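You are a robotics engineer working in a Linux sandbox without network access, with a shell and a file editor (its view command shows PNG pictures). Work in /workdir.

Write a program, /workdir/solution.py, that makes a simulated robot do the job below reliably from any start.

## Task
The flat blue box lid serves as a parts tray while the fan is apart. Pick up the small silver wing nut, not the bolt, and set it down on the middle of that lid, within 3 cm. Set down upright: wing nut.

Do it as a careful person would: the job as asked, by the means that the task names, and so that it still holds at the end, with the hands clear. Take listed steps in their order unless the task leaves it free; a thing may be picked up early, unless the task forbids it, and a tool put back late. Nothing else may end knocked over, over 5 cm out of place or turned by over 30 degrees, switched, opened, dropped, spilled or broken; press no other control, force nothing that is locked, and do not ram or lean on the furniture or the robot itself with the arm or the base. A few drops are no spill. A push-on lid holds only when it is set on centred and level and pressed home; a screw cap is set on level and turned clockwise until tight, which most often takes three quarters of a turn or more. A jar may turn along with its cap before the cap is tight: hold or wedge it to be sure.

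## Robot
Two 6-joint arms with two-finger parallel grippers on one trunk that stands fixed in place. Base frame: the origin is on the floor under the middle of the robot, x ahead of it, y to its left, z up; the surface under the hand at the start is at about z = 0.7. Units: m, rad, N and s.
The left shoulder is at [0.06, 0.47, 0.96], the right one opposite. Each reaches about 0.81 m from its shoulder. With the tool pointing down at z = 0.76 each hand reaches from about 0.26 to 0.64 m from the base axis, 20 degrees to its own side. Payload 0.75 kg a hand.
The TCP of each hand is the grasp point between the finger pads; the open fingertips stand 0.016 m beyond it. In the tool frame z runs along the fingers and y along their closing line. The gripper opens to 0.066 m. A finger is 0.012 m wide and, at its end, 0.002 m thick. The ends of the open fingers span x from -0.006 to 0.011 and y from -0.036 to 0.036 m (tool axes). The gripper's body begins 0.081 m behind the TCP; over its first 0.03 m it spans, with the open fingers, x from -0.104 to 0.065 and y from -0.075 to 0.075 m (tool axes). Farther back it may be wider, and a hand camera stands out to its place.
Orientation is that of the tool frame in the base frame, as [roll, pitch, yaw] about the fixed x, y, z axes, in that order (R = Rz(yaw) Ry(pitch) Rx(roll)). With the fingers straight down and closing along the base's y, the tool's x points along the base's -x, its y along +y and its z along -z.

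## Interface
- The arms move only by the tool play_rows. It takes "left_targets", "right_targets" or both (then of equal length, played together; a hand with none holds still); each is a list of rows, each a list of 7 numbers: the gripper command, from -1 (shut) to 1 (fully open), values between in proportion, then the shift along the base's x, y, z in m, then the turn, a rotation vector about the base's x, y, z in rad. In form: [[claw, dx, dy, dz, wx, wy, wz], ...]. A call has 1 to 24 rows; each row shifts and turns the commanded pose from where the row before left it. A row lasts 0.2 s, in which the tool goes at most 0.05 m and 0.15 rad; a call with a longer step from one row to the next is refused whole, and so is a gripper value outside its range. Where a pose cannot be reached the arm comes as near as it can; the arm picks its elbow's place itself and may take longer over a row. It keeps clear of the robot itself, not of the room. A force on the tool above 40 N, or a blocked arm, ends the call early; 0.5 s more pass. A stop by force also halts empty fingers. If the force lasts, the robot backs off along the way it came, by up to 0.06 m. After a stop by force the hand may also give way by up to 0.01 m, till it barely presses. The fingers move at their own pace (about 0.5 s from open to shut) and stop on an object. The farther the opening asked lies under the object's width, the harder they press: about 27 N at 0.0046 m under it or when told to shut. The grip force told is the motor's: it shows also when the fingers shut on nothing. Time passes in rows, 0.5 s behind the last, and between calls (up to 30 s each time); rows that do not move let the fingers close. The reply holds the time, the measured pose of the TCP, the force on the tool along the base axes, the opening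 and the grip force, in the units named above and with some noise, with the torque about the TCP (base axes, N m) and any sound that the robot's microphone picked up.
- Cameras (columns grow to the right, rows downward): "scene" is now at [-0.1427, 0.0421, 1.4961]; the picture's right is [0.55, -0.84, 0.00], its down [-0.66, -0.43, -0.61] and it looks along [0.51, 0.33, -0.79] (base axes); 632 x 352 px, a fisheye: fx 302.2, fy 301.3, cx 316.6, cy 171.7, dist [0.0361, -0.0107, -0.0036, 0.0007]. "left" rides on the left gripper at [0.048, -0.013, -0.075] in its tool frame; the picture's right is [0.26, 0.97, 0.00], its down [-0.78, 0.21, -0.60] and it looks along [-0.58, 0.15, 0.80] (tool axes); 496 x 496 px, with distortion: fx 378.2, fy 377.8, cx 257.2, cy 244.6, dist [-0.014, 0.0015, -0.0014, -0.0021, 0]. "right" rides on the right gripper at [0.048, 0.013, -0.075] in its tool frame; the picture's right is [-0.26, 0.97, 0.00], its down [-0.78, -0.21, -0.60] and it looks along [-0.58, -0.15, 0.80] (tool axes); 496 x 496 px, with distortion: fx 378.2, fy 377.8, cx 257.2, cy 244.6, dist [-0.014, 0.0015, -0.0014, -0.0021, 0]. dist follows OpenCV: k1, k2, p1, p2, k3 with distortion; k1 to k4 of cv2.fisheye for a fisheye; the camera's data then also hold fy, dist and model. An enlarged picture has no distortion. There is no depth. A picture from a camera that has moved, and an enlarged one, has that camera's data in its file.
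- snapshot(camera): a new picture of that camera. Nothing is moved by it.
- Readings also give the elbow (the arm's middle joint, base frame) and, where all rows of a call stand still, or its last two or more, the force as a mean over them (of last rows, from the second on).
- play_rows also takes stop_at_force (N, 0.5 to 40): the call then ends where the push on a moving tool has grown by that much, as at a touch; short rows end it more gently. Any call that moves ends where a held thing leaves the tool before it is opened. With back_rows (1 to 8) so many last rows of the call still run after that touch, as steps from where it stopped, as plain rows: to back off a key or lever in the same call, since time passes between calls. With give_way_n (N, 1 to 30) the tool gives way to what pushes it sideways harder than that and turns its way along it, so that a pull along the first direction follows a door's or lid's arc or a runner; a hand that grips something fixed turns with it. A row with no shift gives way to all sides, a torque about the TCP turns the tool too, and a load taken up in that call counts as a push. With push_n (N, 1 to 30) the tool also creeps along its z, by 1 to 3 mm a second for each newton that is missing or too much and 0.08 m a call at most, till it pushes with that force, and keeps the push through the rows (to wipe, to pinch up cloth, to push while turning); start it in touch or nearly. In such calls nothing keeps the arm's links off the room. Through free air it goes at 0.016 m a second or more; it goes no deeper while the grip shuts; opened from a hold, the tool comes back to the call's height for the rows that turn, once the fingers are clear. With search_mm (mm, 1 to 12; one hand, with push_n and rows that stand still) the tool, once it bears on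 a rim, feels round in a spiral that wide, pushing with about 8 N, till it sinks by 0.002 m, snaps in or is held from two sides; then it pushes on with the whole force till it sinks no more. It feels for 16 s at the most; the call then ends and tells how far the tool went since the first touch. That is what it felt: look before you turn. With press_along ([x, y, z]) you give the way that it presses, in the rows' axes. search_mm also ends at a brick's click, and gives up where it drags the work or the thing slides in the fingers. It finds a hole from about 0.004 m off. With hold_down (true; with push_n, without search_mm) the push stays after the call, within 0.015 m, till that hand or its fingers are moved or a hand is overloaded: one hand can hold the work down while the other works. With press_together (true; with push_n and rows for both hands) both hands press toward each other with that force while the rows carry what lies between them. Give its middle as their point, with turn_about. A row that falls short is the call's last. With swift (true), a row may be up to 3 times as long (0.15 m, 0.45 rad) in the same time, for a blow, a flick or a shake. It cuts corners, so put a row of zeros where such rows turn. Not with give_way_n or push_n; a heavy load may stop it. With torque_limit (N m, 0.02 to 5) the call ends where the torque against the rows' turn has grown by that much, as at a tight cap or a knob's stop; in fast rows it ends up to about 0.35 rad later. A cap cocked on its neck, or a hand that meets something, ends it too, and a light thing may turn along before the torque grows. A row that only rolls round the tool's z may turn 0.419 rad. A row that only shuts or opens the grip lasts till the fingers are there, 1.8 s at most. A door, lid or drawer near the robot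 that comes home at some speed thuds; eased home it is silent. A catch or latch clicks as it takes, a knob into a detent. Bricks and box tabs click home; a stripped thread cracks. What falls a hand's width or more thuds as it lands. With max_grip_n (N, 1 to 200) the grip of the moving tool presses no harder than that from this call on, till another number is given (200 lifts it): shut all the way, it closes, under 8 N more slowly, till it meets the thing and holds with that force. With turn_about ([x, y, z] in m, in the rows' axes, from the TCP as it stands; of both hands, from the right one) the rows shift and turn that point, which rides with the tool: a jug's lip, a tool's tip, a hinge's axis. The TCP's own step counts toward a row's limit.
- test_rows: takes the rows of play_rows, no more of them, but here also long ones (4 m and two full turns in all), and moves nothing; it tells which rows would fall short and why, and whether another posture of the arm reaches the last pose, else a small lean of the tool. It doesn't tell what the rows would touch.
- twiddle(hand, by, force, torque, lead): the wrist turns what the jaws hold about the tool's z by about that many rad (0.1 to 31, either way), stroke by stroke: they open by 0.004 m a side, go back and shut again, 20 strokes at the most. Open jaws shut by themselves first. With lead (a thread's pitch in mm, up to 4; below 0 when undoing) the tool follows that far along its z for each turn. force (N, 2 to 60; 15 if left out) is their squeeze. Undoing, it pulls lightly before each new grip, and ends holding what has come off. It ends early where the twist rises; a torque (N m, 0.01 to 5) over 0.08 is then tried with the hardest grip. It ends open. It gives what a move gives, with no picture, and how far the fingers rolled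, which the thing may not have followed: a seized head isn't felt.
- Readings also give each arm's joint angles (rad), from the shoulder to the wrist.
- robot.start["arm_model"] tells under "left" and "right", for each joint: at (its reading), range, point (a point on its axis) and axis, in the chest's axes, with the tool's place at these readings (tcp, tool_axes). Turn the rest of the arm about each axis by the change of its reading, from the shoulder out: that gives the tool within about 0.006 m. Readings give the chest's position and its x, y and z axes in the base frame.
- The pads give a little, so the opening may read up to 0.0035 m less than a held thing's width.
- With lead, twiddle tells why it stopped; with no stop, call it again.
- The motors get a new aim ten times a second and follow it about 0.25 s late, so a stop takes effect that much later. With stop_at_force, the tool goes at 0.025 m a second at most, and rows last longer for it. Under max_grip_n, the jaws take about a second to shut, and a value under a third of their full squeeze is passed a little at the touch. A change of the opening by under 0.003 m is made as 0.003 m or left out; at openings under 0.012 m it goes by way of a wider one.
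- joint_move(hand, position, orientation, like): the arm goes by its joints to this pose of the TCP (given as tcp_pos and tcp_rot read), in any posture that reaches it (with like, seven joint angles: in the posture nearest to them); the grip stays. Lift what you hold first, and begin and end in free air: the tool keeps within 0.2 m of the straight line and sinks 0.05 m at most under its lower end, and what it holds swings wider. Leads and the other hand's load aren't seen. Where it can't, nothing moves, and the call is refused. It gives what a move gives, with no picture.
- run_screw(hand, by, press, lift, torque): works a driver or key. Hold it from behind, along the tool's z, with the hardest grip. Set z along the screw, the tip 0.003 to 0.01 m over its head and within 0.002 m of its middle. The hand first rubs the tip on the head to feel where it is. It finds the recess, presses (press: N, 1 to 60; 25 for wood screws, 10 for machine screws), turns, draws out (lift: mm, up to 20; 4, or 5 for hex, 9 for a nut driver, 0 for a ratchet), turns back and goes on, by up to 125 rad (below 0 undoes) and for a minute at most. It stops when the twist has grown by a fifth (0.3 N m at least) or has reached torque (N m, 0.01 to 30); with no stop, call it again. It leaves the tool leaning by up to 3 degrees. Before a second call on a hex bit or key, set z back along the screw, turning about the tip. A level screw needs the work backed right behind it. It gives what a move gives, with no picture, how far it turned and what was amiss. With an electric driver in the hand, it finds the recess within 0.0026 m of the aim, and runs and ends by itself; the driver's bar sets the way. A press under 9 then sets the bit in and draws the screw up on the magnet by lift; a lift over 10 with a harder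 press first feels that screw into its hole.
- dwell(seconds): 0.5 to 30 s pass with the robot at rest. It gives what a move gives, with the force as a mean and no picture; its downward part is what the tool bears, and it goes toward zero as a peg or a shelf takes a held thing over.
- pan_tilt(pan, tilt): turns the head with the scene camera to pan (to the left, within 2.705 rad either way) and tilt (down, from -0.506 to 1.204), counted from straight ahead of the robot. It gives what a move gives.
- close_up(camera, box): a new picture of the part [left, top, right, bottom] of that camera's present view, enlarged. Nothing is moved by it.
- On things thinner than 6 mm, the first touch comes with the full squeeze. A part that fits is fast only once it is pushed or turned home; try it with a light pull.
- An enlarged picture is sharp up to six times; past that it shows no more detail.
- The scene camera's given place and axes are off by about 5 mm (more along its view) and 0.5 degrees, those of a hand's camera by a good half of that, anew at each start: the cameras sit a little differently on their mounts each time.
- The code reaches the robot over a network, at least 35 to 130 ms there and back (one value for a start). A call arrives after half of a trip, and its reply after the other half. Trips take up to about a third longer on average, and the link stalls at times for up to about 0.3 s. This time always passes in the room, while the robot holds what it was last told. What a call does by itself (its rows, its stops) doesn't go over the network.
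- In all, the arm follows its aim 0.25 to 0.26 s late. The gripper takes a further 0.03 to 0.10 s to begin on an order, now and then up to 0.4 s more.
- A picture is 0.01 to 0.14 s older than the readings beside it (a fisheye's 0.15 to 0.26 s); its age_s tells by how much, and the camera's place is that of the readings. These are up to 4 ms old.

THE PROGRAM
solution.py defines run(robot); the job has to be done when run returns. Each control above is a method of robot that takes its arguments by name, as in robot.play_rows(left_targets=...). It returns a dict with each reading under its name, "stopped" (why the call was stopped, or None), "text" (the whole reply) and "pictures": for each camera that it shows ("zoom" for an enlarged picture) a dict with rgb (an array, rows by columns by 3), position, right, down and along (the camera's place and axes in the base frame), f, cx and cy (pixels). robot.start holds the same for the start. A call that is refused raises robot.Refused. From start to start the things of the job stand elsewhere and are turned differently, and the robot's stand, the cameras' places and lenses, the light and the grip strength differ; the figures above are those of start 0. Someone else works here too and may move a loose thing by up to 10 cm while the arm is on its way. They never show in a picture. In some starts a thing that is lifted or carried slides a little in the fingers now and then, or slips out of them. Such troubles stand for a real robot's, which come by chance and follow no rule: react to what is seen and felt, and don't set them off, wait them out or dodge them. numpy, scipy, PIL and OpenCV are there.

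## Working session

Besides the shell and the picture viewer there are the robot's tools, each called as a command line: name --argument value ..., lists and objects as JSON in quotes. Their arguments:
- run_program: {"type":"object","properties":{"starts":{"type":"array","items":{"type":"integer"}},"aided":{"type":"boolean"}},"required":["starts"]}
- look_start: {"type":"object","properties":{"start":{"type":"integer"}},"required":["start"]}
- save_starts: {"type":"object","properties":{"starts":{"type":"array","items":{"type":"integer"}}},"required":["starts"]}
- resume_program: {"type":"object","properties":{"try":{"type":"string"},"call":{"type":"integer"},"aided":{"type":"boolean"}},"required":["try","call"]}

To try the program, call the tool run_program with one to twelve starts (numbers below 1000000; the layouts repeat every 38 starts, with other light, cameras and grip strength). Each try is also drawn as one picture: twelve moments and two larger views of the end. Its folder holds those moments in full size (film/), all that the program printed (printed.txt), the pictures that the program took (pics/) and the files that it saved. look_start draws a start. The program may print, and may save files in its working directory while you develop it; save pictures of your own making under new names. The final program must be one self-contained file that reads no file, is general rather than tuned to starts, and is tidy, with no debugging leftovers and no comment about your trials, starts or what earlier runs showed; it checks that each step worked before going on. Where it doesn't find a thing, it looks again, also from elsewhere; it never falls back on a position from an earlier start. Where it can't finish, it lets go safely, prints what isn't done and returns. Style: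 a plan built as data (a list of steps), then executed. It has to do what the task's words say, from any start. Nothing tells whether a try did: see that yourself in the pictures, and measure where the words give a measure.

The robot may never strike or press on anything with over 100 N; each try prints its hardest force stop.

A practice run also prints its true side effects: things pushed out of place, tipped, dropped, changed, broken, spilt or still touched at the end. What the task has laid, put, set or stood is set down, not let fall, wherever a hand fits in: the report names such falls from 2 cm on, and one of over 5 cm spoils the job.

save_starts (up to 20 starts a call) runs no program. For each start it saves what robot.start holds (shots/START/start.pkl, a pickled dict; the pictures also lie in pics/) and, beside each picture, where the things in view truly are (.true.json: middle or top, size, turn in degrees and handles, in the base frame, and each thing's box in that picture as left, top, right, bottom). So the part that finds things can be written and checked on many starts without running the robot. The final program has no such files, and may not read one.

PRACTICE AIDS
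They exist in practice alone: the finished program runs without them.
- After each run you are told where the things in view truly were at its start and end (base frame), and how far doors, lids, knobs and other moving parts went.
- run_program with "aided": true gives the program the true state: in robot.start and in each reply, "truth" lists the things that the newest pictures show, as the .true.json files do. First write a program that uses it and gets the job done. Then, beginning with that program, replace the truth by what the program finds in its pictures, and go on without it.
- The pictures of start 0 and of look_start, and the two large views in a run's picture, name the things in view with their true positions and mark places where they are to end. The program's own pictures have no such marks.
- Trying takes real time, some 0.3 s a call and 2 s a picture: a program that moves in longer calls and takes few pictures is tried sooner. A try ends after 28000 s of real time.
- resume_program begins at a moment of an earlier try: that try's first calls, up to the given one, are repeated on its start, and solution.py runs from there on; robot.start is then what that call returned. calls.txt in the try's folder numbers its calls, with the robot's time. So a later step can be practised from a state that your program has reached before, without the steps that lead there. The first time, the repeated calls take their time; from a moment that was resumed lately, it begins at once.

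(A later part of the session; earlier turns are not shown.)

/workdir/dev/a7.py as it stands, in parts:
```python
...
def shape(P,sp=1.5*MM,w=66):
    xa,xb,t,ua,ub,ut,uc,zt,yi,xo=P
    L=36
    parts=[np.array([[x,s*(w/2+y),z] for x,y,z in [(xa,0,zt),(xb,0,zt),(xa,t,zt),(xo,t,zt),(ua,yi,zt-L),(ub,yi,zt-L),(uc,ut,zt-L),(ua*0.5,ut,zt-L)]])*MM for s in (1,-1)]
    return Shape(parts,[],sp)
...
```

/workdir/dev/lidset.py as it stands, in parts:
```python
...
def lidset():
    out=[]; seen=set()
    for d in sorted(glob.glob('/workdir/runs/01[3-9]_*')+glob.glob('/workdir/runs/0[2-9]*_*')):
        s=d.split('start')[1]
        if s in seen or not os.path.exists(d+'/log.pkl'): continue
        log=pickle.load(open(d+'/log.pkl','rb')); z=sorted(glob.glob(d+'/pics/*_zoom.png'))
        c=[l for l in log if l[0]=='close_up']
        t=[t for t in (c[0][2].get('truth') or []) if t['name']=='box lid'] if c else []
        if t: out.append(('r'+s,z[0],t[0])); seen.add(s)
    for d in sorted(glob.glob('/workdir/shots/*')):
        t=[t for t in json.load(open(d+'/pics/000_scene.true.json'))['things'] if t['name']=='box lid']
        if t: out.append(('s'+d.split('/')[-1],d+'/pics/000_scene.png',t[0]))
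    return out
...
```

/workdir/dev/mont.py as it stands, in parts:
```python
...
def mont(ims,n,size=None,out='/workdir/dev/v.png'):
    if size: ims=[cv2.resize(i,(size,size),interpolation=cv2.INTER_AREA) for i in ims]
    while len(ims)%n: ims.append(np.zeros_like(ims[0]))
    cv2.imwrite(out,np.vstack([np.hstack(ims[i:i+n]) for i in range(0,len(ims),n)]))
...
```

```bash
cd /workdir/runs/061_start352; ls; ls pics | head -80; cut -c1-220 calls.txt | sed -n 35,125p
```

```text
calls.txt
film
film.png
pics
printed.txt
solution.py
000_left.json
000_left.png
000_right.json
000_right.png
000_scene.json
000_scene.png
007_scene.json
007_scene.png
008_zoom.json
008_zoom.png
009_zoom.json
009_zoom.png
010_zoom.json
010_zoom.png
031_zoom.json
031_zoom.png
033_zoom.json
033_zoom.png
038_zoom.json
038_zoom.png
042_zoom.json
042_zoom.png
044_zoom.json
044_zoom.png
055_zoom.json
055_zoom.png
077_zoom.json
077_zoom.png
078_zoom.json
078_zoom.png
079_zoom.json
079_zoom.png
086_zoom.json
086_zoom.png
090_zoom.json
090_zoom.png
092_zoom.json
092_zoom.png
094_zoom.json
094_zoom.png
107_zoom.json
107_zoom.png
137_zoom.json
137_zoom.png
138_zoom.json
138_zoom.png
139_zoom.json
139_zoom.png
35 26.9 s close_up
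36 29.1 s play_rows
37 30.0 s play_rows
38 30.1 s close_up
39 31.6 s play_rows
40 31.6 s close_up
41 33.0 s play_rows
42 34.0 s play_rows
43 34.9 s play_rows
44 35.9 s play_rows
45 36.9 s play_rows
46 37.9 s play_rows
47 38.8 s play_rows
48 39.8 s play_rows
49 40.6 s play_rows
50 40.6 s close_up
51 42.0 s play_rows
52 42.0 s test_rows
53 43.4 s play_rows
54 44.6 s play_rows
55 46.2 s play_rows
56 47.8 s play_rows
57 49.4 s play_rows
58 51.0 s play_rows
59 51.9 s play_rows
60 53.0 s play_rows
61 54.0 s play_rows
62 55.0 s play_rows
63 56.7 s play_rows
64 57.7 s play_rows
65 59.5 s play_rows
66 59.6 s test_rows
67 63.6 s play_rows
68 63.6 s close_up
69 63.8 s close_up
70 70.9 s close_up
71 76.3 s test_rows
72 76.4 s test_rows
73 77.2 s play_rows
74 78.2 s play_rows
75 78.2 s close_up
76 82.8 s play_rows
77 83.8 s play_rows
78 83.8 s close_up
79 85.6 s play_rows
80 85.7 s close_up
81 87.3 s play_rows
82 87.4 s close_up
83 88.7 s play_rows
84 89.7 s play_rows
85 90.8 s play_rows
86 91.8 s play_rows
87 92.8 s play_rows
88 93.7 s play_rows
89 94.7 s play_rows
90 95.7 s play_rows
91 96.6 s play_rows
92 97.4 s play_rows
93 97.5 s close_up
94 98.8 s play_rows
95 98.9 s test_rows
96 100.0 s play_rows
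97 101.0 s play_rows
98 102.4 s play_rows
99 103.6 s play_rows
100 104.7 s play_rows
101 105.9 s play_rows
102 106.9 s play_rows
103 107.8 s play_rows
104 108.8 s play_rows
105 109.8 s play_rows
106 110.8 s play_rows
107 111.7 s play_rows
108 112.7 s play_rows
109 113.9 s play_rows
110 114.9 s play_rows
111 115.8 s play_rows
112 116.8 s play_rows
113 117.6 s play_rows
114 119.0 s play_rows
115 120.8 s play_rows
116 120.8 s test_rows
117 125.4 s play_rows
118 125.5 s close_up
119 125.7 s close_up
120 131.7 s close_up
```

View /workdir/runs/061_start352/film.png

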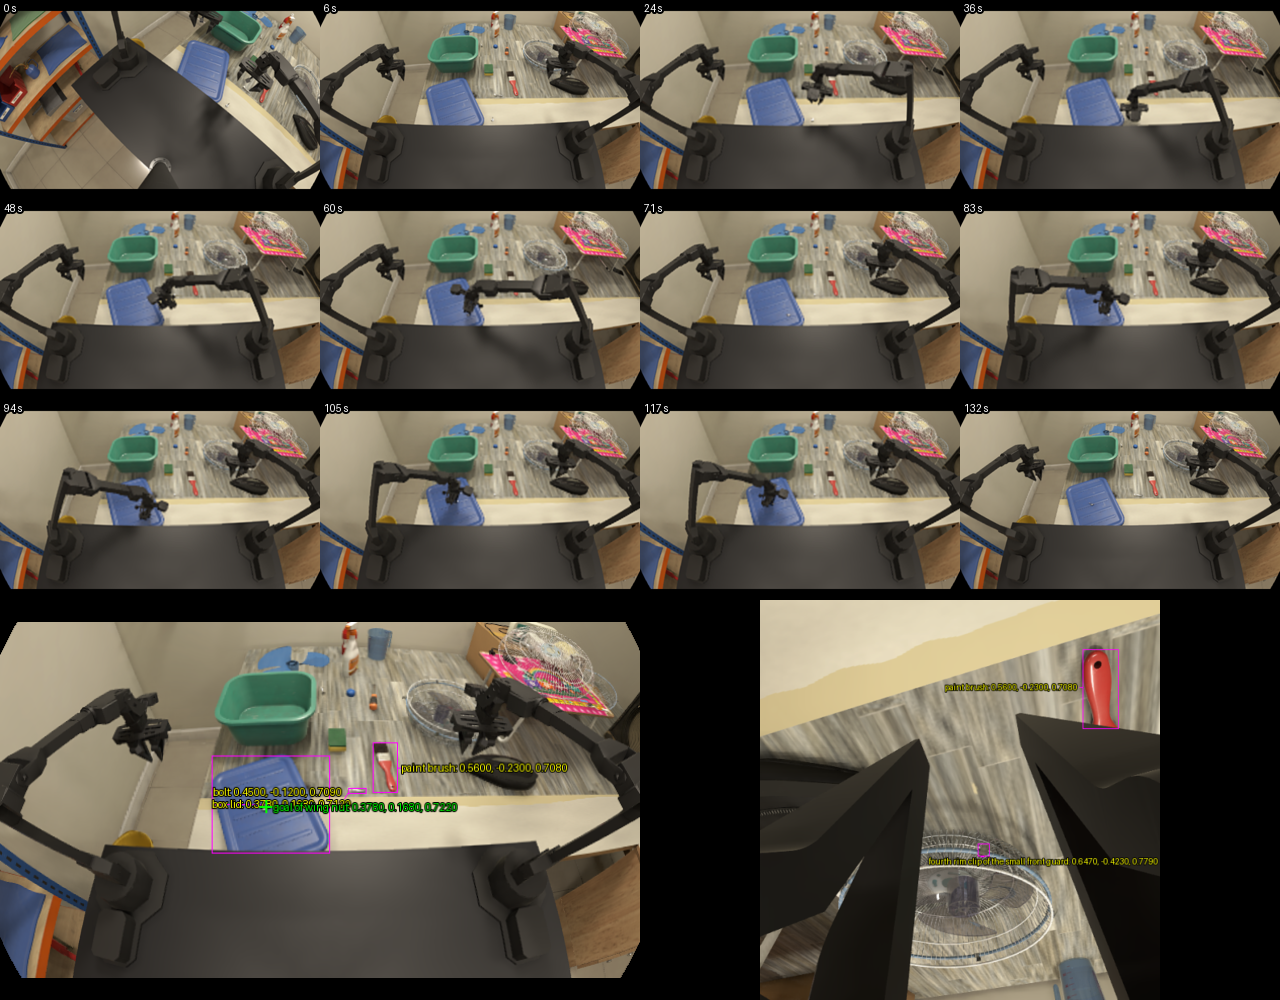

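```bash
cd /workdir/dev; cat mont.py; python3 mont.py /workdir/runs/061_start352 4 320 055_zoom 079_zoom 107_zoom 139_zoom
```

```text
import sys,cv2,numpy as np
def mont(ims,n,size=None,out='/workdir/dev/v.png'):
    if size: ims=[cv2.resize(i,(size,size),interpolation=cv2.INTER_AREA) for i in ims]
    while len(ims)%n: ims.append(np.zeros_like(ims[0]))
    cv2.imwrite(out,np.vstack([np.hstack(ims[i:i+n]) for i in range(0,len(ims),n)]))
if __name__=='__main__':
    d=sys.argv[1]; mont([cv2.imread(f'{d}/pics/{n}.png') for n in sys.argv[4:]],int(sys.argv[2]),int(sys.argv[3]))
```

View /workdir/dev/v.png

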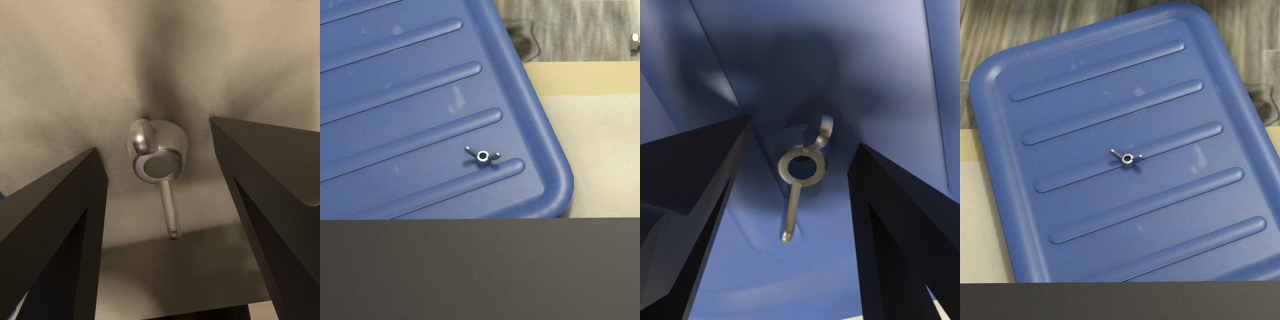

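run_program --starts '[360,361,362,363,364,365,366]'

```text
start 360: the program ran to its end; ended at 170 s after 185 calls; force stops 0; side effects: none; picture: runs/062_start360/film.png
truly, at the start (base frame, m): wing nut middle [0.245, -0.06, 0.71], turned 171.0 degrees; box lid middle [0.38, 0.225, 0.712], turned -172.0 degrees; bolt middle [0.45, -0.12, 0.709], turned -90.0 degrees; paint brush middle [0.56, -0.23, 0.708], turned 5.0 degrees; sponge middle [0.68, -0.065, 0.716]
truly, at the end (base frame, m): wing nut middle [0.384, 0.23, 0.729], turned -180.0 degrees; box lid middle [0.38, 0.225, 0.712], turned -172.0 degrees; fourth rim clip of the small front guard middle [0.647, -0.423, 0.779], turned to 70.0 degrees (shut 0.0, open 70.0); paint brush middle [0.56, -0.23, 0.708], turned 5.0 degrees; bolt middle [0.45, -0.12, 0.709], turned -90.0 degrees
truly, parts that move: fourth rim clip of the small front guard turns from 0 (shut) to 70 (open) degrees: 70 at the start, 70 to 70 on the way, 70 at the end; fifth rim clip of the small front guard turns from 0 (shut) to 70 (open) degrees: 70 at the start, 70 to 70 on the way, 70 at the end
Could not come nearer: the wing nut is not where it was.
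Done: the wing nut stands 5 mm from the middle of the lid.

start 361: the program ran to its end; ended at 81 s after 64 calls; force stops 0; side effects: none; picture: runs/062_start361/film.png
truly, at the start (base frame, m): wing nut middle [0.403, -0.214, 0.71], turned -76.0 degrees; box lid middle [0.338, 0.045, 0.712], turned -87.0 degrees; bolt middle [0.45, -0.22, 0.709], turned -90.0 degrees; paint brush middle [0.56, -0.33, 0.708], turned 5.0 degrees; sponge middle [0.68, -0.165, 0.716]; washing up bowl middle [0.79, 0.09, 0.775], turned -90.0 degrees
truly, at the end (base frame, m): wing nut middle [0.338, 0.047, 0.729], turned -105.0 degrees; box lid middle [0.338, 0.045, 0.712], turned -88.0 degrees; bolt middle [0.45, -0.22, 0.709], turned -90.0 degrees; paint brush middle [0.56, -0.33, 0.708], turned 5.0 degrees; fourth rim clip of the small front guard middle [0.647, -0.523, 0.779], turned to 70.0 degrees (shut 0.0, open 70.0)
truly, parts that move: fourth rim clip of the small front guard turns from 0 (shut) to 70 (open) degrees: 70 at the start, 70 to 70 on the way, 70 at the end
Done: the wing nut stands 3 mm from the middle of the lid.

start 362: the program ran to its end; ended at 77 s after 66 calls; force stops 0; side effects: none; picture: runs/062_start362/film.png
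truly, at the start (base frame, m): box lid middle [0.319, 0.067, 0.712], turned 3.0 degrees; bolt middle [0.4, -0.17, 0.709], turned -90.0 degrees; paint brush middle [0.51, -0.28, 0.708], turned 5.0 degrees; sponge middle [0.63, -0.115, 0.716]; washing up bowl middle [0.74, 0.14, 0.775], turned -90.0 degrees
truly, at the end (base frame, m): wing nut middle [0.321, 0.062, 0.729], turned 82.0 degrees; box lid middle [0.319, 0.066, 0.712], turned 3.0 degrees; fourth rim clip of the small front guard middle [0.597, -0.473, 0.779], turned to 70.0 degrees (shut 0.0, open 70.0); paint brush middle [0.51, -0.28, 0.708], turned 5.0 degrees; bolt middle [0.4, -0.17, 0.709], turned -90.0 degrees
truly, parts that move: fourth rim clip of the small front guard turns from 0 (shut) to 70 (open) degrees: 70 at the start, 70 to 70 on the way, 70 at the end
Done: the wing nut stands 6 mm from the middle of the lid.

start 363: the program ran to its end; ended at 84 s after 69 calls; force stops 0; side effects: none; picture: runs/062_start363/film.png
truly, at the start (base frame, m): wing nut middle [0.368, -0.06, 0.71], turned 166.0 degrees; box lid middle [0.333, 0.203, 0.712], turned -92.0 degrees; bolt middle [0.45, -0.12, 0.709], turned -90.0 degrees; paint brush middle [0.56, -0.23, 0.708], turned 5.0 degrees; washing up bowl middle [0.79, 0.19, 0.775], turned -90.0 degrees
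truly, at the end (base frame, m): wing nut middle [0.336, 0.193, 0.729], turned -170.0 degrees; box lid middle [0.338, 0.195, 0.712], turned -92.0 degrees; fourth rim clip of the small front guard middle [0.647, -0.423, 0.779], turned to 70.0 degrees (shut 0.0, open 70.0); paint brush middle [0.56, -0.23, 0.708], turned 5.0 degrees; bolt middle [0.45, -0.12, 0.709], turned -90.0 degrees; black sling bag middle [0.531, -0.696, 0.722]
truly, parts that move: fourth rim clip of the small front guard turns from 0 (shut) to 70 (open) degrees: 70 at the start, 70 to 70 on the way, 70 at the end
Done: the wing nut stands 4 mm from the middle of the lid.

start 364: the program ran to its end; ended at 137 s after 118 calls; force stops 0; side effects: none; picture: runs/062_start364/film.png
truly, at the start (base frame, m): wing nut middle [0.438, -0.151, 0.71], turned -89.0 degrees; box lid middle [0.376, 0.152, 0.712], turned -71.0 degrees; bolt middle [0.5, -0.17, 0.709], turned -90.0 degrees; paint brush middle [0.61, -0.28, 0.708], turned 5.0 degrees; washing up bowl middle [0.84, 0.14, 0.775], turned -90.0 degrees; sponge middle [0.73, -0.115, 0.716]
truly, at the end (base frame, m): wing nut middle [0.374, 0.15, 0.729], turned -97.0 degrees; box lid middle [0.38, 0.151, 0.712], turned -71.0 degrees; bolt middle [0.5, -0.17, 0.709], turned -90.0 degrees; paint brush middle [0.61, -0.28, 0.708], turned 5.0 degrees; fourth rim clip of the small front guard middle [0.697, -0.473, 0.779], turned to 70.0 degrees (shut 0.0, open 70.0)
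truly, parts that move: fourth rim clip of the small front guard turns from 0 (shut) to 70 (open) degrees: 70 at the start, 70 to 70 on the way, 70 at the end
Done: the wing nut stands 6 mm from the middle of the lid.

start 365: the program ran to its end; ended at 88 s after 75 calls; force stops 0; side effects: none; picture: runs/062_start365/film.png
truly, at the start (base frame, m): box lid middle [0.397, 0.131, 0.712], turned -18.0 degrees; bolt middle [0.5, -0.12, 0.709], turned -90.0 degrees; paint brush middle [0.61, -0.23, 0.708], turned 5.0 degrees; sponge middle [0.73, -0.065, 0.716]
truly, at the end (base frame, m): wing nut middle [0.394, 0.126, 0.729], turned -92.0 degrees; box lid middle [0.397, 0.131, 0.712], turned -18.0 degrees; fourth rim clip of the small front guard middle [0.697, -0.423, 0.779], turned to 70.0 degrees (shut 0.0, open 70.0); paint brush middle [0.61, -0.23, 0.708], turned 5.0 degrees; bolt middle [0.5, -0.12, 0.709], turned -90.0 degrees
truly, parts that move: fourth rim clip of the small front guard turns from 0 (shut) to 70 (open) degrees: 70 at the start, 70 to 70 on the way, 70 at the end
Done: the wing nut stands 7 mm from the middle of the lid.

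start 366: the program ran to its end; ended at 131 s after 103 calls; force stops 0; side effects: none; picture: runs/062_start366/film.png
truly, at the start (base frame, m): box lid middle [0.368, 0.147, 0.712], turned -87.0 degrees; paint brush middle [0.56, -0.28, 0.708], turned 5.0 degrees; bolt middle [0.45, -0.17, 0.709], turned -90.0 degrees; sponge middle [0.68, -0.115, 0.716]; third rim clip of the small front guard middle [0.865, -0.394, 0.779], turned to 70.0 degrees (shut 0.0, open 70.0); washing up bowl middle [0.79, 0.14, 0.775], turned -90.0 degrees
truly, at the end (base frame, m): wing nut middle [0.365, 0.138, 0.729], turned -111.0 degrees; box lid middle [0.375, 0.144, 0.712], turned -87.0 degrees; paint brush middle [0.56, -0.28, 0.708], turned 5.0 degrees; bolt middle [0.45, -0.17, 0.709], turned -90.0 degrees; fourth rim clip of the small front guard middle [0.647, -0.473, 0.779], turned to 70.0 degrees (shut 0.0, open 70.0)
truly, parts that move: third rim clip of the small front guard turns from 0 (shut) to 70 (open) degrees: 70 at the start, 70 to 70 on the way, 70 at the end; fourth rim clip of the small front guard turns from 0 (shut) to 70 (open) degrees: 70 at the start, 70 to 70 on the way, 70 at the end
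Could not come nearer: the wing nut is not where it was.
Done: the wing nut stands 13 mm from the middle of the lid.
```

run_program --starts '[367,368,369,370,371,372,373]'

```text
start 367: the program ran to its end; ended at 143 s after 119 calls; force stops 0; side effects: none; picture: runs/063_start367/film.png
truly, at the start (base frame, m): wing nut middle [0.268, -0.159, 0.71], turned 99.0 degrees; box lid middle [0.433, 0.089, 0.712], turned 97.0 degrees; bolt middle [0.5, -0.17, 0.709], turned -90.0 degrees; paint brush middle [0.61, -0.28, 0.708], turned 5.0 degrees; sponge middle [0.73, -0.115, 0.716]
truly, at the end (base frame, m): wing nut middle [0.43, 0.086, 0.729], turned 98.0 degrees; box lid middle [0.428, 0.085, 0.712], turned 96.0 degrees; bolt middle [0.5, -0.17, 0.709], turned -90.0 degrees; paint brush middle [0.61, -0.28, 0.708], turned 5.0 degrees; fourth rim clip of the small front guard middle [0.697, -0.473, 0.779], turned to 70.0 degrees (shut 0.0, open 70.0)
truly, parts that move: fourth rim clip of the small front guard turns from 0 (shut) to 70 (open) degrees: 70 at the start, 70 to 70 on the way, 70 at the end
Done: the wing nut stands 4 mm from the middle of the lid.

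start 368: the program ran to its end; ended at 142 s after 115 calls; force stops 0; side effects: none; picture: runs/063_start368/film.png
truly, at the start (base frame, m): wing nut middle [0.329, -0.152, 0.71], turned 39.0 degrees; box lid middle [0.463, 0.052, 0.712], turned -7.0 degrees; bolt middle [0.55, -0.17, 0.709], turned -90.0 degrees; paint brush middle [0.66, -0.28, 0.708], turned 5.0 degrees; fourth rim clip of the small front guard middle [0.747, -0.473, 0.779], turned to 70.0 degrees (shut 0.0, open 70.0); sponge middle [0.78, -0.115, 0.716]
truly, at the end (base frame, m): wing nut middle [0.464, 0.05, 0.729], turned 105.0 degrees; box lid middle [0.463, 0.051, 0.712], turned -6.0 degrees; bolt middle [0.55, -0.17, 0.709], turned -90.0 degrees; paint brush middle [0.66, -0.28, 0.708], turned 5.0 degrees; fourth rim clip of the small front guard middle [0.747, -0.473, 0.779], turned to 70.0 degrees (shut 0.0, open 70.0)
truly, parts that move: fourth rim clip of the small front guard turns from 0 (shut) to 70 (open) degrees: 70 at the start, 70 to 70 on the way, 70 at the end
Done: the wing nut stands 4 mm from the middle of the lid.

start 369: the program ran to its end; ended at 137 s after 113 calls; force stops 0; side effects: none; picture: runs/063_start369/film.png
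truly, at the start (base frame, m): wing nut middle [0.425, -0.044, 0.71], turned 5.0 degrees; box lid middle [0.366, 0.205, 0.712], turned -3.0 degrees; bolt middle [0.5, -0.12, 0.709], turned -90.0 degrees; paint brush middle [0.61, -0.23, 0.708], turned 5.0 degrees
truly, at the end (base frame, m): wing nut middle [0.368, 0.21, 0.729], turned -1.0 degrees; box lid middle [0.362, 0.206, 0.712], turned -3.0 degrees; fourth rim clip of the small front guard middle [0.697, -0.423, 0.779], turned to 70.0 degrees (shut 0.0, open 70.0); paint brush middle [0.61, -0.23, 0.708], turned 5.0 degrees; bolt middle [0.5, -0.12, 0.709], turned -90.0 degrees
truly, parts that move: fourth rim clip of the small front guard turns from 0 (shut) to 70 (open) degrees: 70 at the start, 70 to 70 on the way, 70 at the end
Could not come nearer: the wing nut is not where it was.
Could not put the fingers round the wing nut: a finger rests on something.
Done: the wing nut stands 5 mm from the middle of the lid.

start 370: the program ran to its end; ended at 83 s after 74 calls; force stops 0; side effects: none; picture: runs/063_start370/film.png
truly, at the start (base frame, m): box lid middle [0.324, 0.235, 0.712], turned -176.0 degrees; bolt middle [0.45, -0.12, 0.709], turned -90.0 degrees; paint brush middle [0.56, -0.23, 0.708], turned 5.0 degrees; sponge middle [0.68, -0.065, 0.716]; washing up bowl middle [0.79, 0.19, 0.775], turned -90.0 degrees
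truly, at the end (base frame, m): wing nut middle [0.333, 0.234, 0.729], turned 26.0 degrees; box lid middle [0.322, 0.239, 0.712], turned -176.0 degrees; fourth rim clip of the small front guard middle [0.647, -0.423, 0.779], turned to 70.0 degrees (shut 0.0, open 70.0); paint brush middle [0.56, -0.23, 0.708], turned 5.0 degrees; bolt middle [0.45, -0.12, 0.709], turned -90.0 degrees
truly, parts that move: fourth rim clip of the small front guard turns from 0 (shut) to 70 (open) degrees: 70 at the start, 70 to 70 on the way, 70 at the end
Done: the wing nut stands 12 mm from the middle of the lid.

start 371: the program ran to its end; ended at 97 s after 74 calls; force stops 0; side effects: none; picture: runs/063_start371/film.png
truly, at the start (base frame, m): box lid middle [0.333, 0.088, 0.712], turned -116.0 degrees; bolt middle [0.4, -0.22, 0.709], turned -90.0 degrees; paint brush middle [0.51, -0.33, 0.708], turned 5.0 degrees; sponge middle [0.63, -0.165, 0.716]; washing up bowl middle [0.74, 0.09, 0.775], turned -90.0 degrees
truly, at the end (base frame, m): wing nut middle [0.338, 0.086, 0.729], turned -137.0 degrees; box lid middle [0.335, 0.084, 0.712], turned -116.0 degrees; paint brush middle [0.51, -0.33, 0.708], turned 5.0 degrees; bolt middle [0.4, -0.22, 0.709], turned -90.0 degrees; sponge middle [0.63, -0.165, 0.716]
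truly, parts that move: fourth rim clip of the small front guard turns from 0 (shut) to 70 (open) degrees: 70 at the start, 70 to 70 on the way, 70 at the end
Done: the wing nut stands 1 mm from the middle of the lid.

start 372: the program ran to its end; ended at 157 s after 140 calls; force stops 0; side effects: none; picture: runs/063_start372/film.png
truly, at the start (base frame, m): box lid middle [0.454, 0.122, 0.712], turned -87.0 degrees; bolt middle [0.45, -0.17, 0.709], turned -90.0 degrees; paint brush middle [0.56, -0.28, 0.708], turned 5.0 degrees; sponge middle [0.68, -0.115, 0.716]
truly, at the end (base frame, m): wing nut middle [0.453, 0.122, 0.729], turned -91.0 degrees; box lid middle [0.451, 0.121, 0.712], turned -88.0 degrees; paint brush middle [0.56, -0.28, 0.708], turned 5.0 degrees; bolt middle [0.45, -0.17, 0.709], turned -90.0 degrees; fourth rim clip of the small front guard middle [0.647, -0.473, 0.779], turned to 70.0 degrees (shut 0.0, open 70.0)
truly, parts that move: fourth rim clip of the small front guard turns from 0 (shut) to 70 (open) degrees: 70 at the start, 70 to 70 on the way, 70 at the end
Done: the wing nut stands 4 mm from the middle of the lid.

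start 373: the program ran to its end; ended at 182 s after 145 calls; force stops 0; side effects: none; picture: runs/063_start373/film.png
truly, at the start (base frame, m): box lid middle [0.346, 0.118, 0.712], turned 127.0 degrees; bolt middle [0.45, -0.17, 0.709], turned -90.0 degrees; paint brush middle [0.56, -0.28, 0.708], turned 5.0 degrees; sponge middle [0.68, -0.115, 0.716]; washing up bowl middle [0.79, 0.14, 0.775], turned -90.0 degrees
truly, at the end (base frame, m): wing nut middle [0.348, 0.119, 0.729], turned -150.0 degrees; box lid middle [0.348, 0.111, 0.712], turned 128.0 degrees; paint brush middle [0.56, -0.28, 0.708], turned 5.0 degrees; bolt middle [0.45, -0.17, 0.709], turned -90.0 degrees; fourth rim clip of the small front guard middle [0.647, -0.473, 0.779], turned to 70.0 degrees (shut 0.0, open 70.0)
truly, parts that move: fourth rim clip of the small front guard turns from 0 (shut) to 70 (open) degrees: 70 at the start, 70 to 70 on the way, 70 at the end
Could not come nearer: the wing nut is not where it was.
Done: the wing nut stands 9 mm from the middle of the lid.
```

```bash
cd /workdir/dev; cat > /tmp/m.py <<'E'
import glob,cv2,numpy as np,sys
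sys.path.insert(0,'/workdir/dev')
from mont import mont
ims=[]
for d in sorted(glob.glob('/workdir/runs/06[0-3]_*')):
    f=sorted(glob.glob(d+'/pics/*_zoom.png'))[-1]
    im=cv2.imread(f); h,w=im.shape[:2]; s=min(h,w)//4
    im=cv2.resize(im[h//2-s:h//2+s,w//2-s:w//2+s],(190,190),interpolation=cv2.INTER_AREA)
    cv2.putText(im,d[-3:],(4,16),0,0.55,(0,255,255),2); ims.append(im)
mont(ims,8,out='/workdir/dev/ends.png')
E
python3 /tmp/m.py; ls /workdir/runs/063_start369/pics | grep png | tr '\n' ' '
```

```text
000_left.png 000_right.png 000_scene.png 007_scene.png 008_zoom.png 009_zoom.png 010_zoom.png 019_zoom.png 021_zoom.png 024_zoom.png 027_zoom.png 028_zoom.png 034_zoom.png 035_zoom.png 036_zoom.png 043_zoom.png 047_zoom.png 051_zoom.png 054_zoom.png 064_zoom.png 070_zoom.png 071_zoom.png 072_zoom.png 079_zoom.png 082_zoom.png 084_zoom.png 099_zoom.png 131_zoom.png 132_zoom.png 133_zoom.png 
```

View /workdir/dev/ends.png

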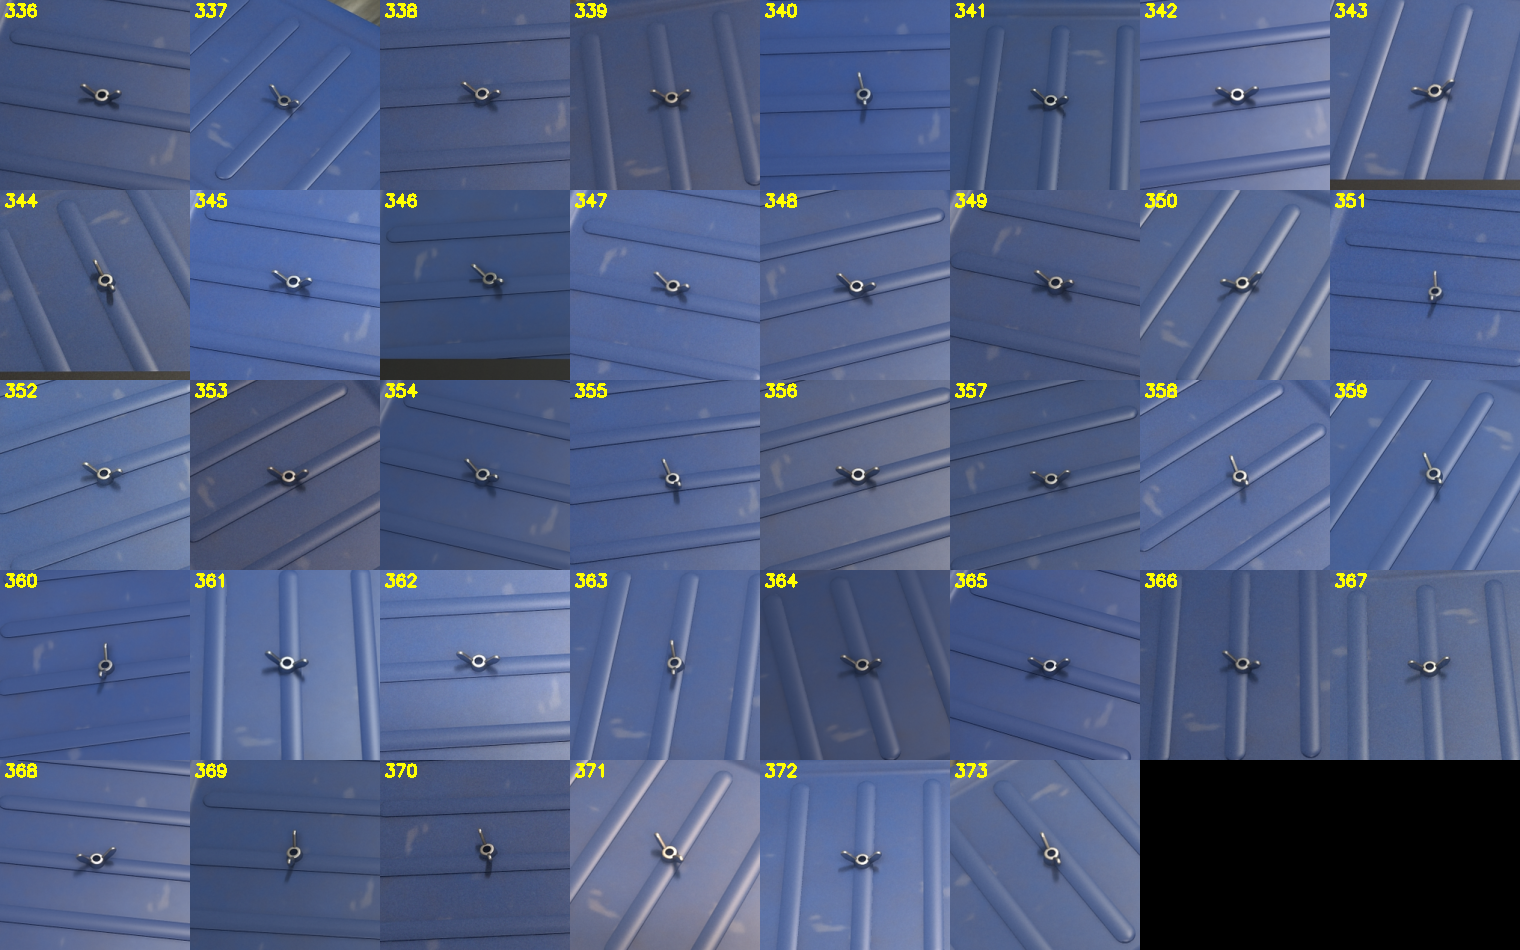

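View /workdir/runs/063_start369/film.png

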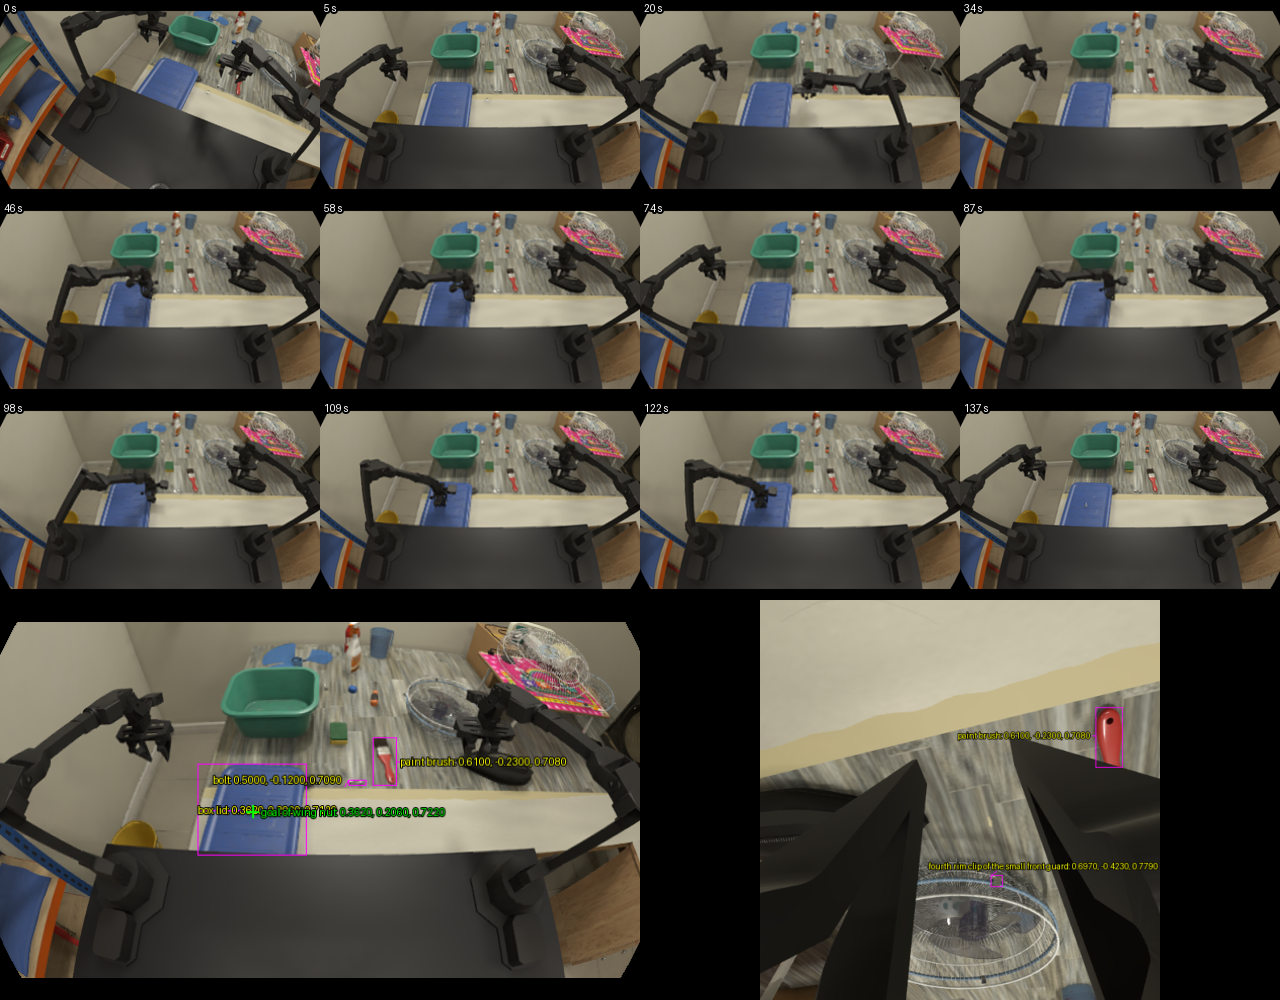

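```bash
cd /workdir/dev; python3 mont.py /workdir/runs/063_start369 4 360 010_zoom 036_zoom 064_zoom 099_zoom; cmp /workdir/solution.py /workdir/runs/063_start373/solution.py && echo same; cmp /workdir/solution.py final_v3.py && echo same2
```

```text
same
same2
```

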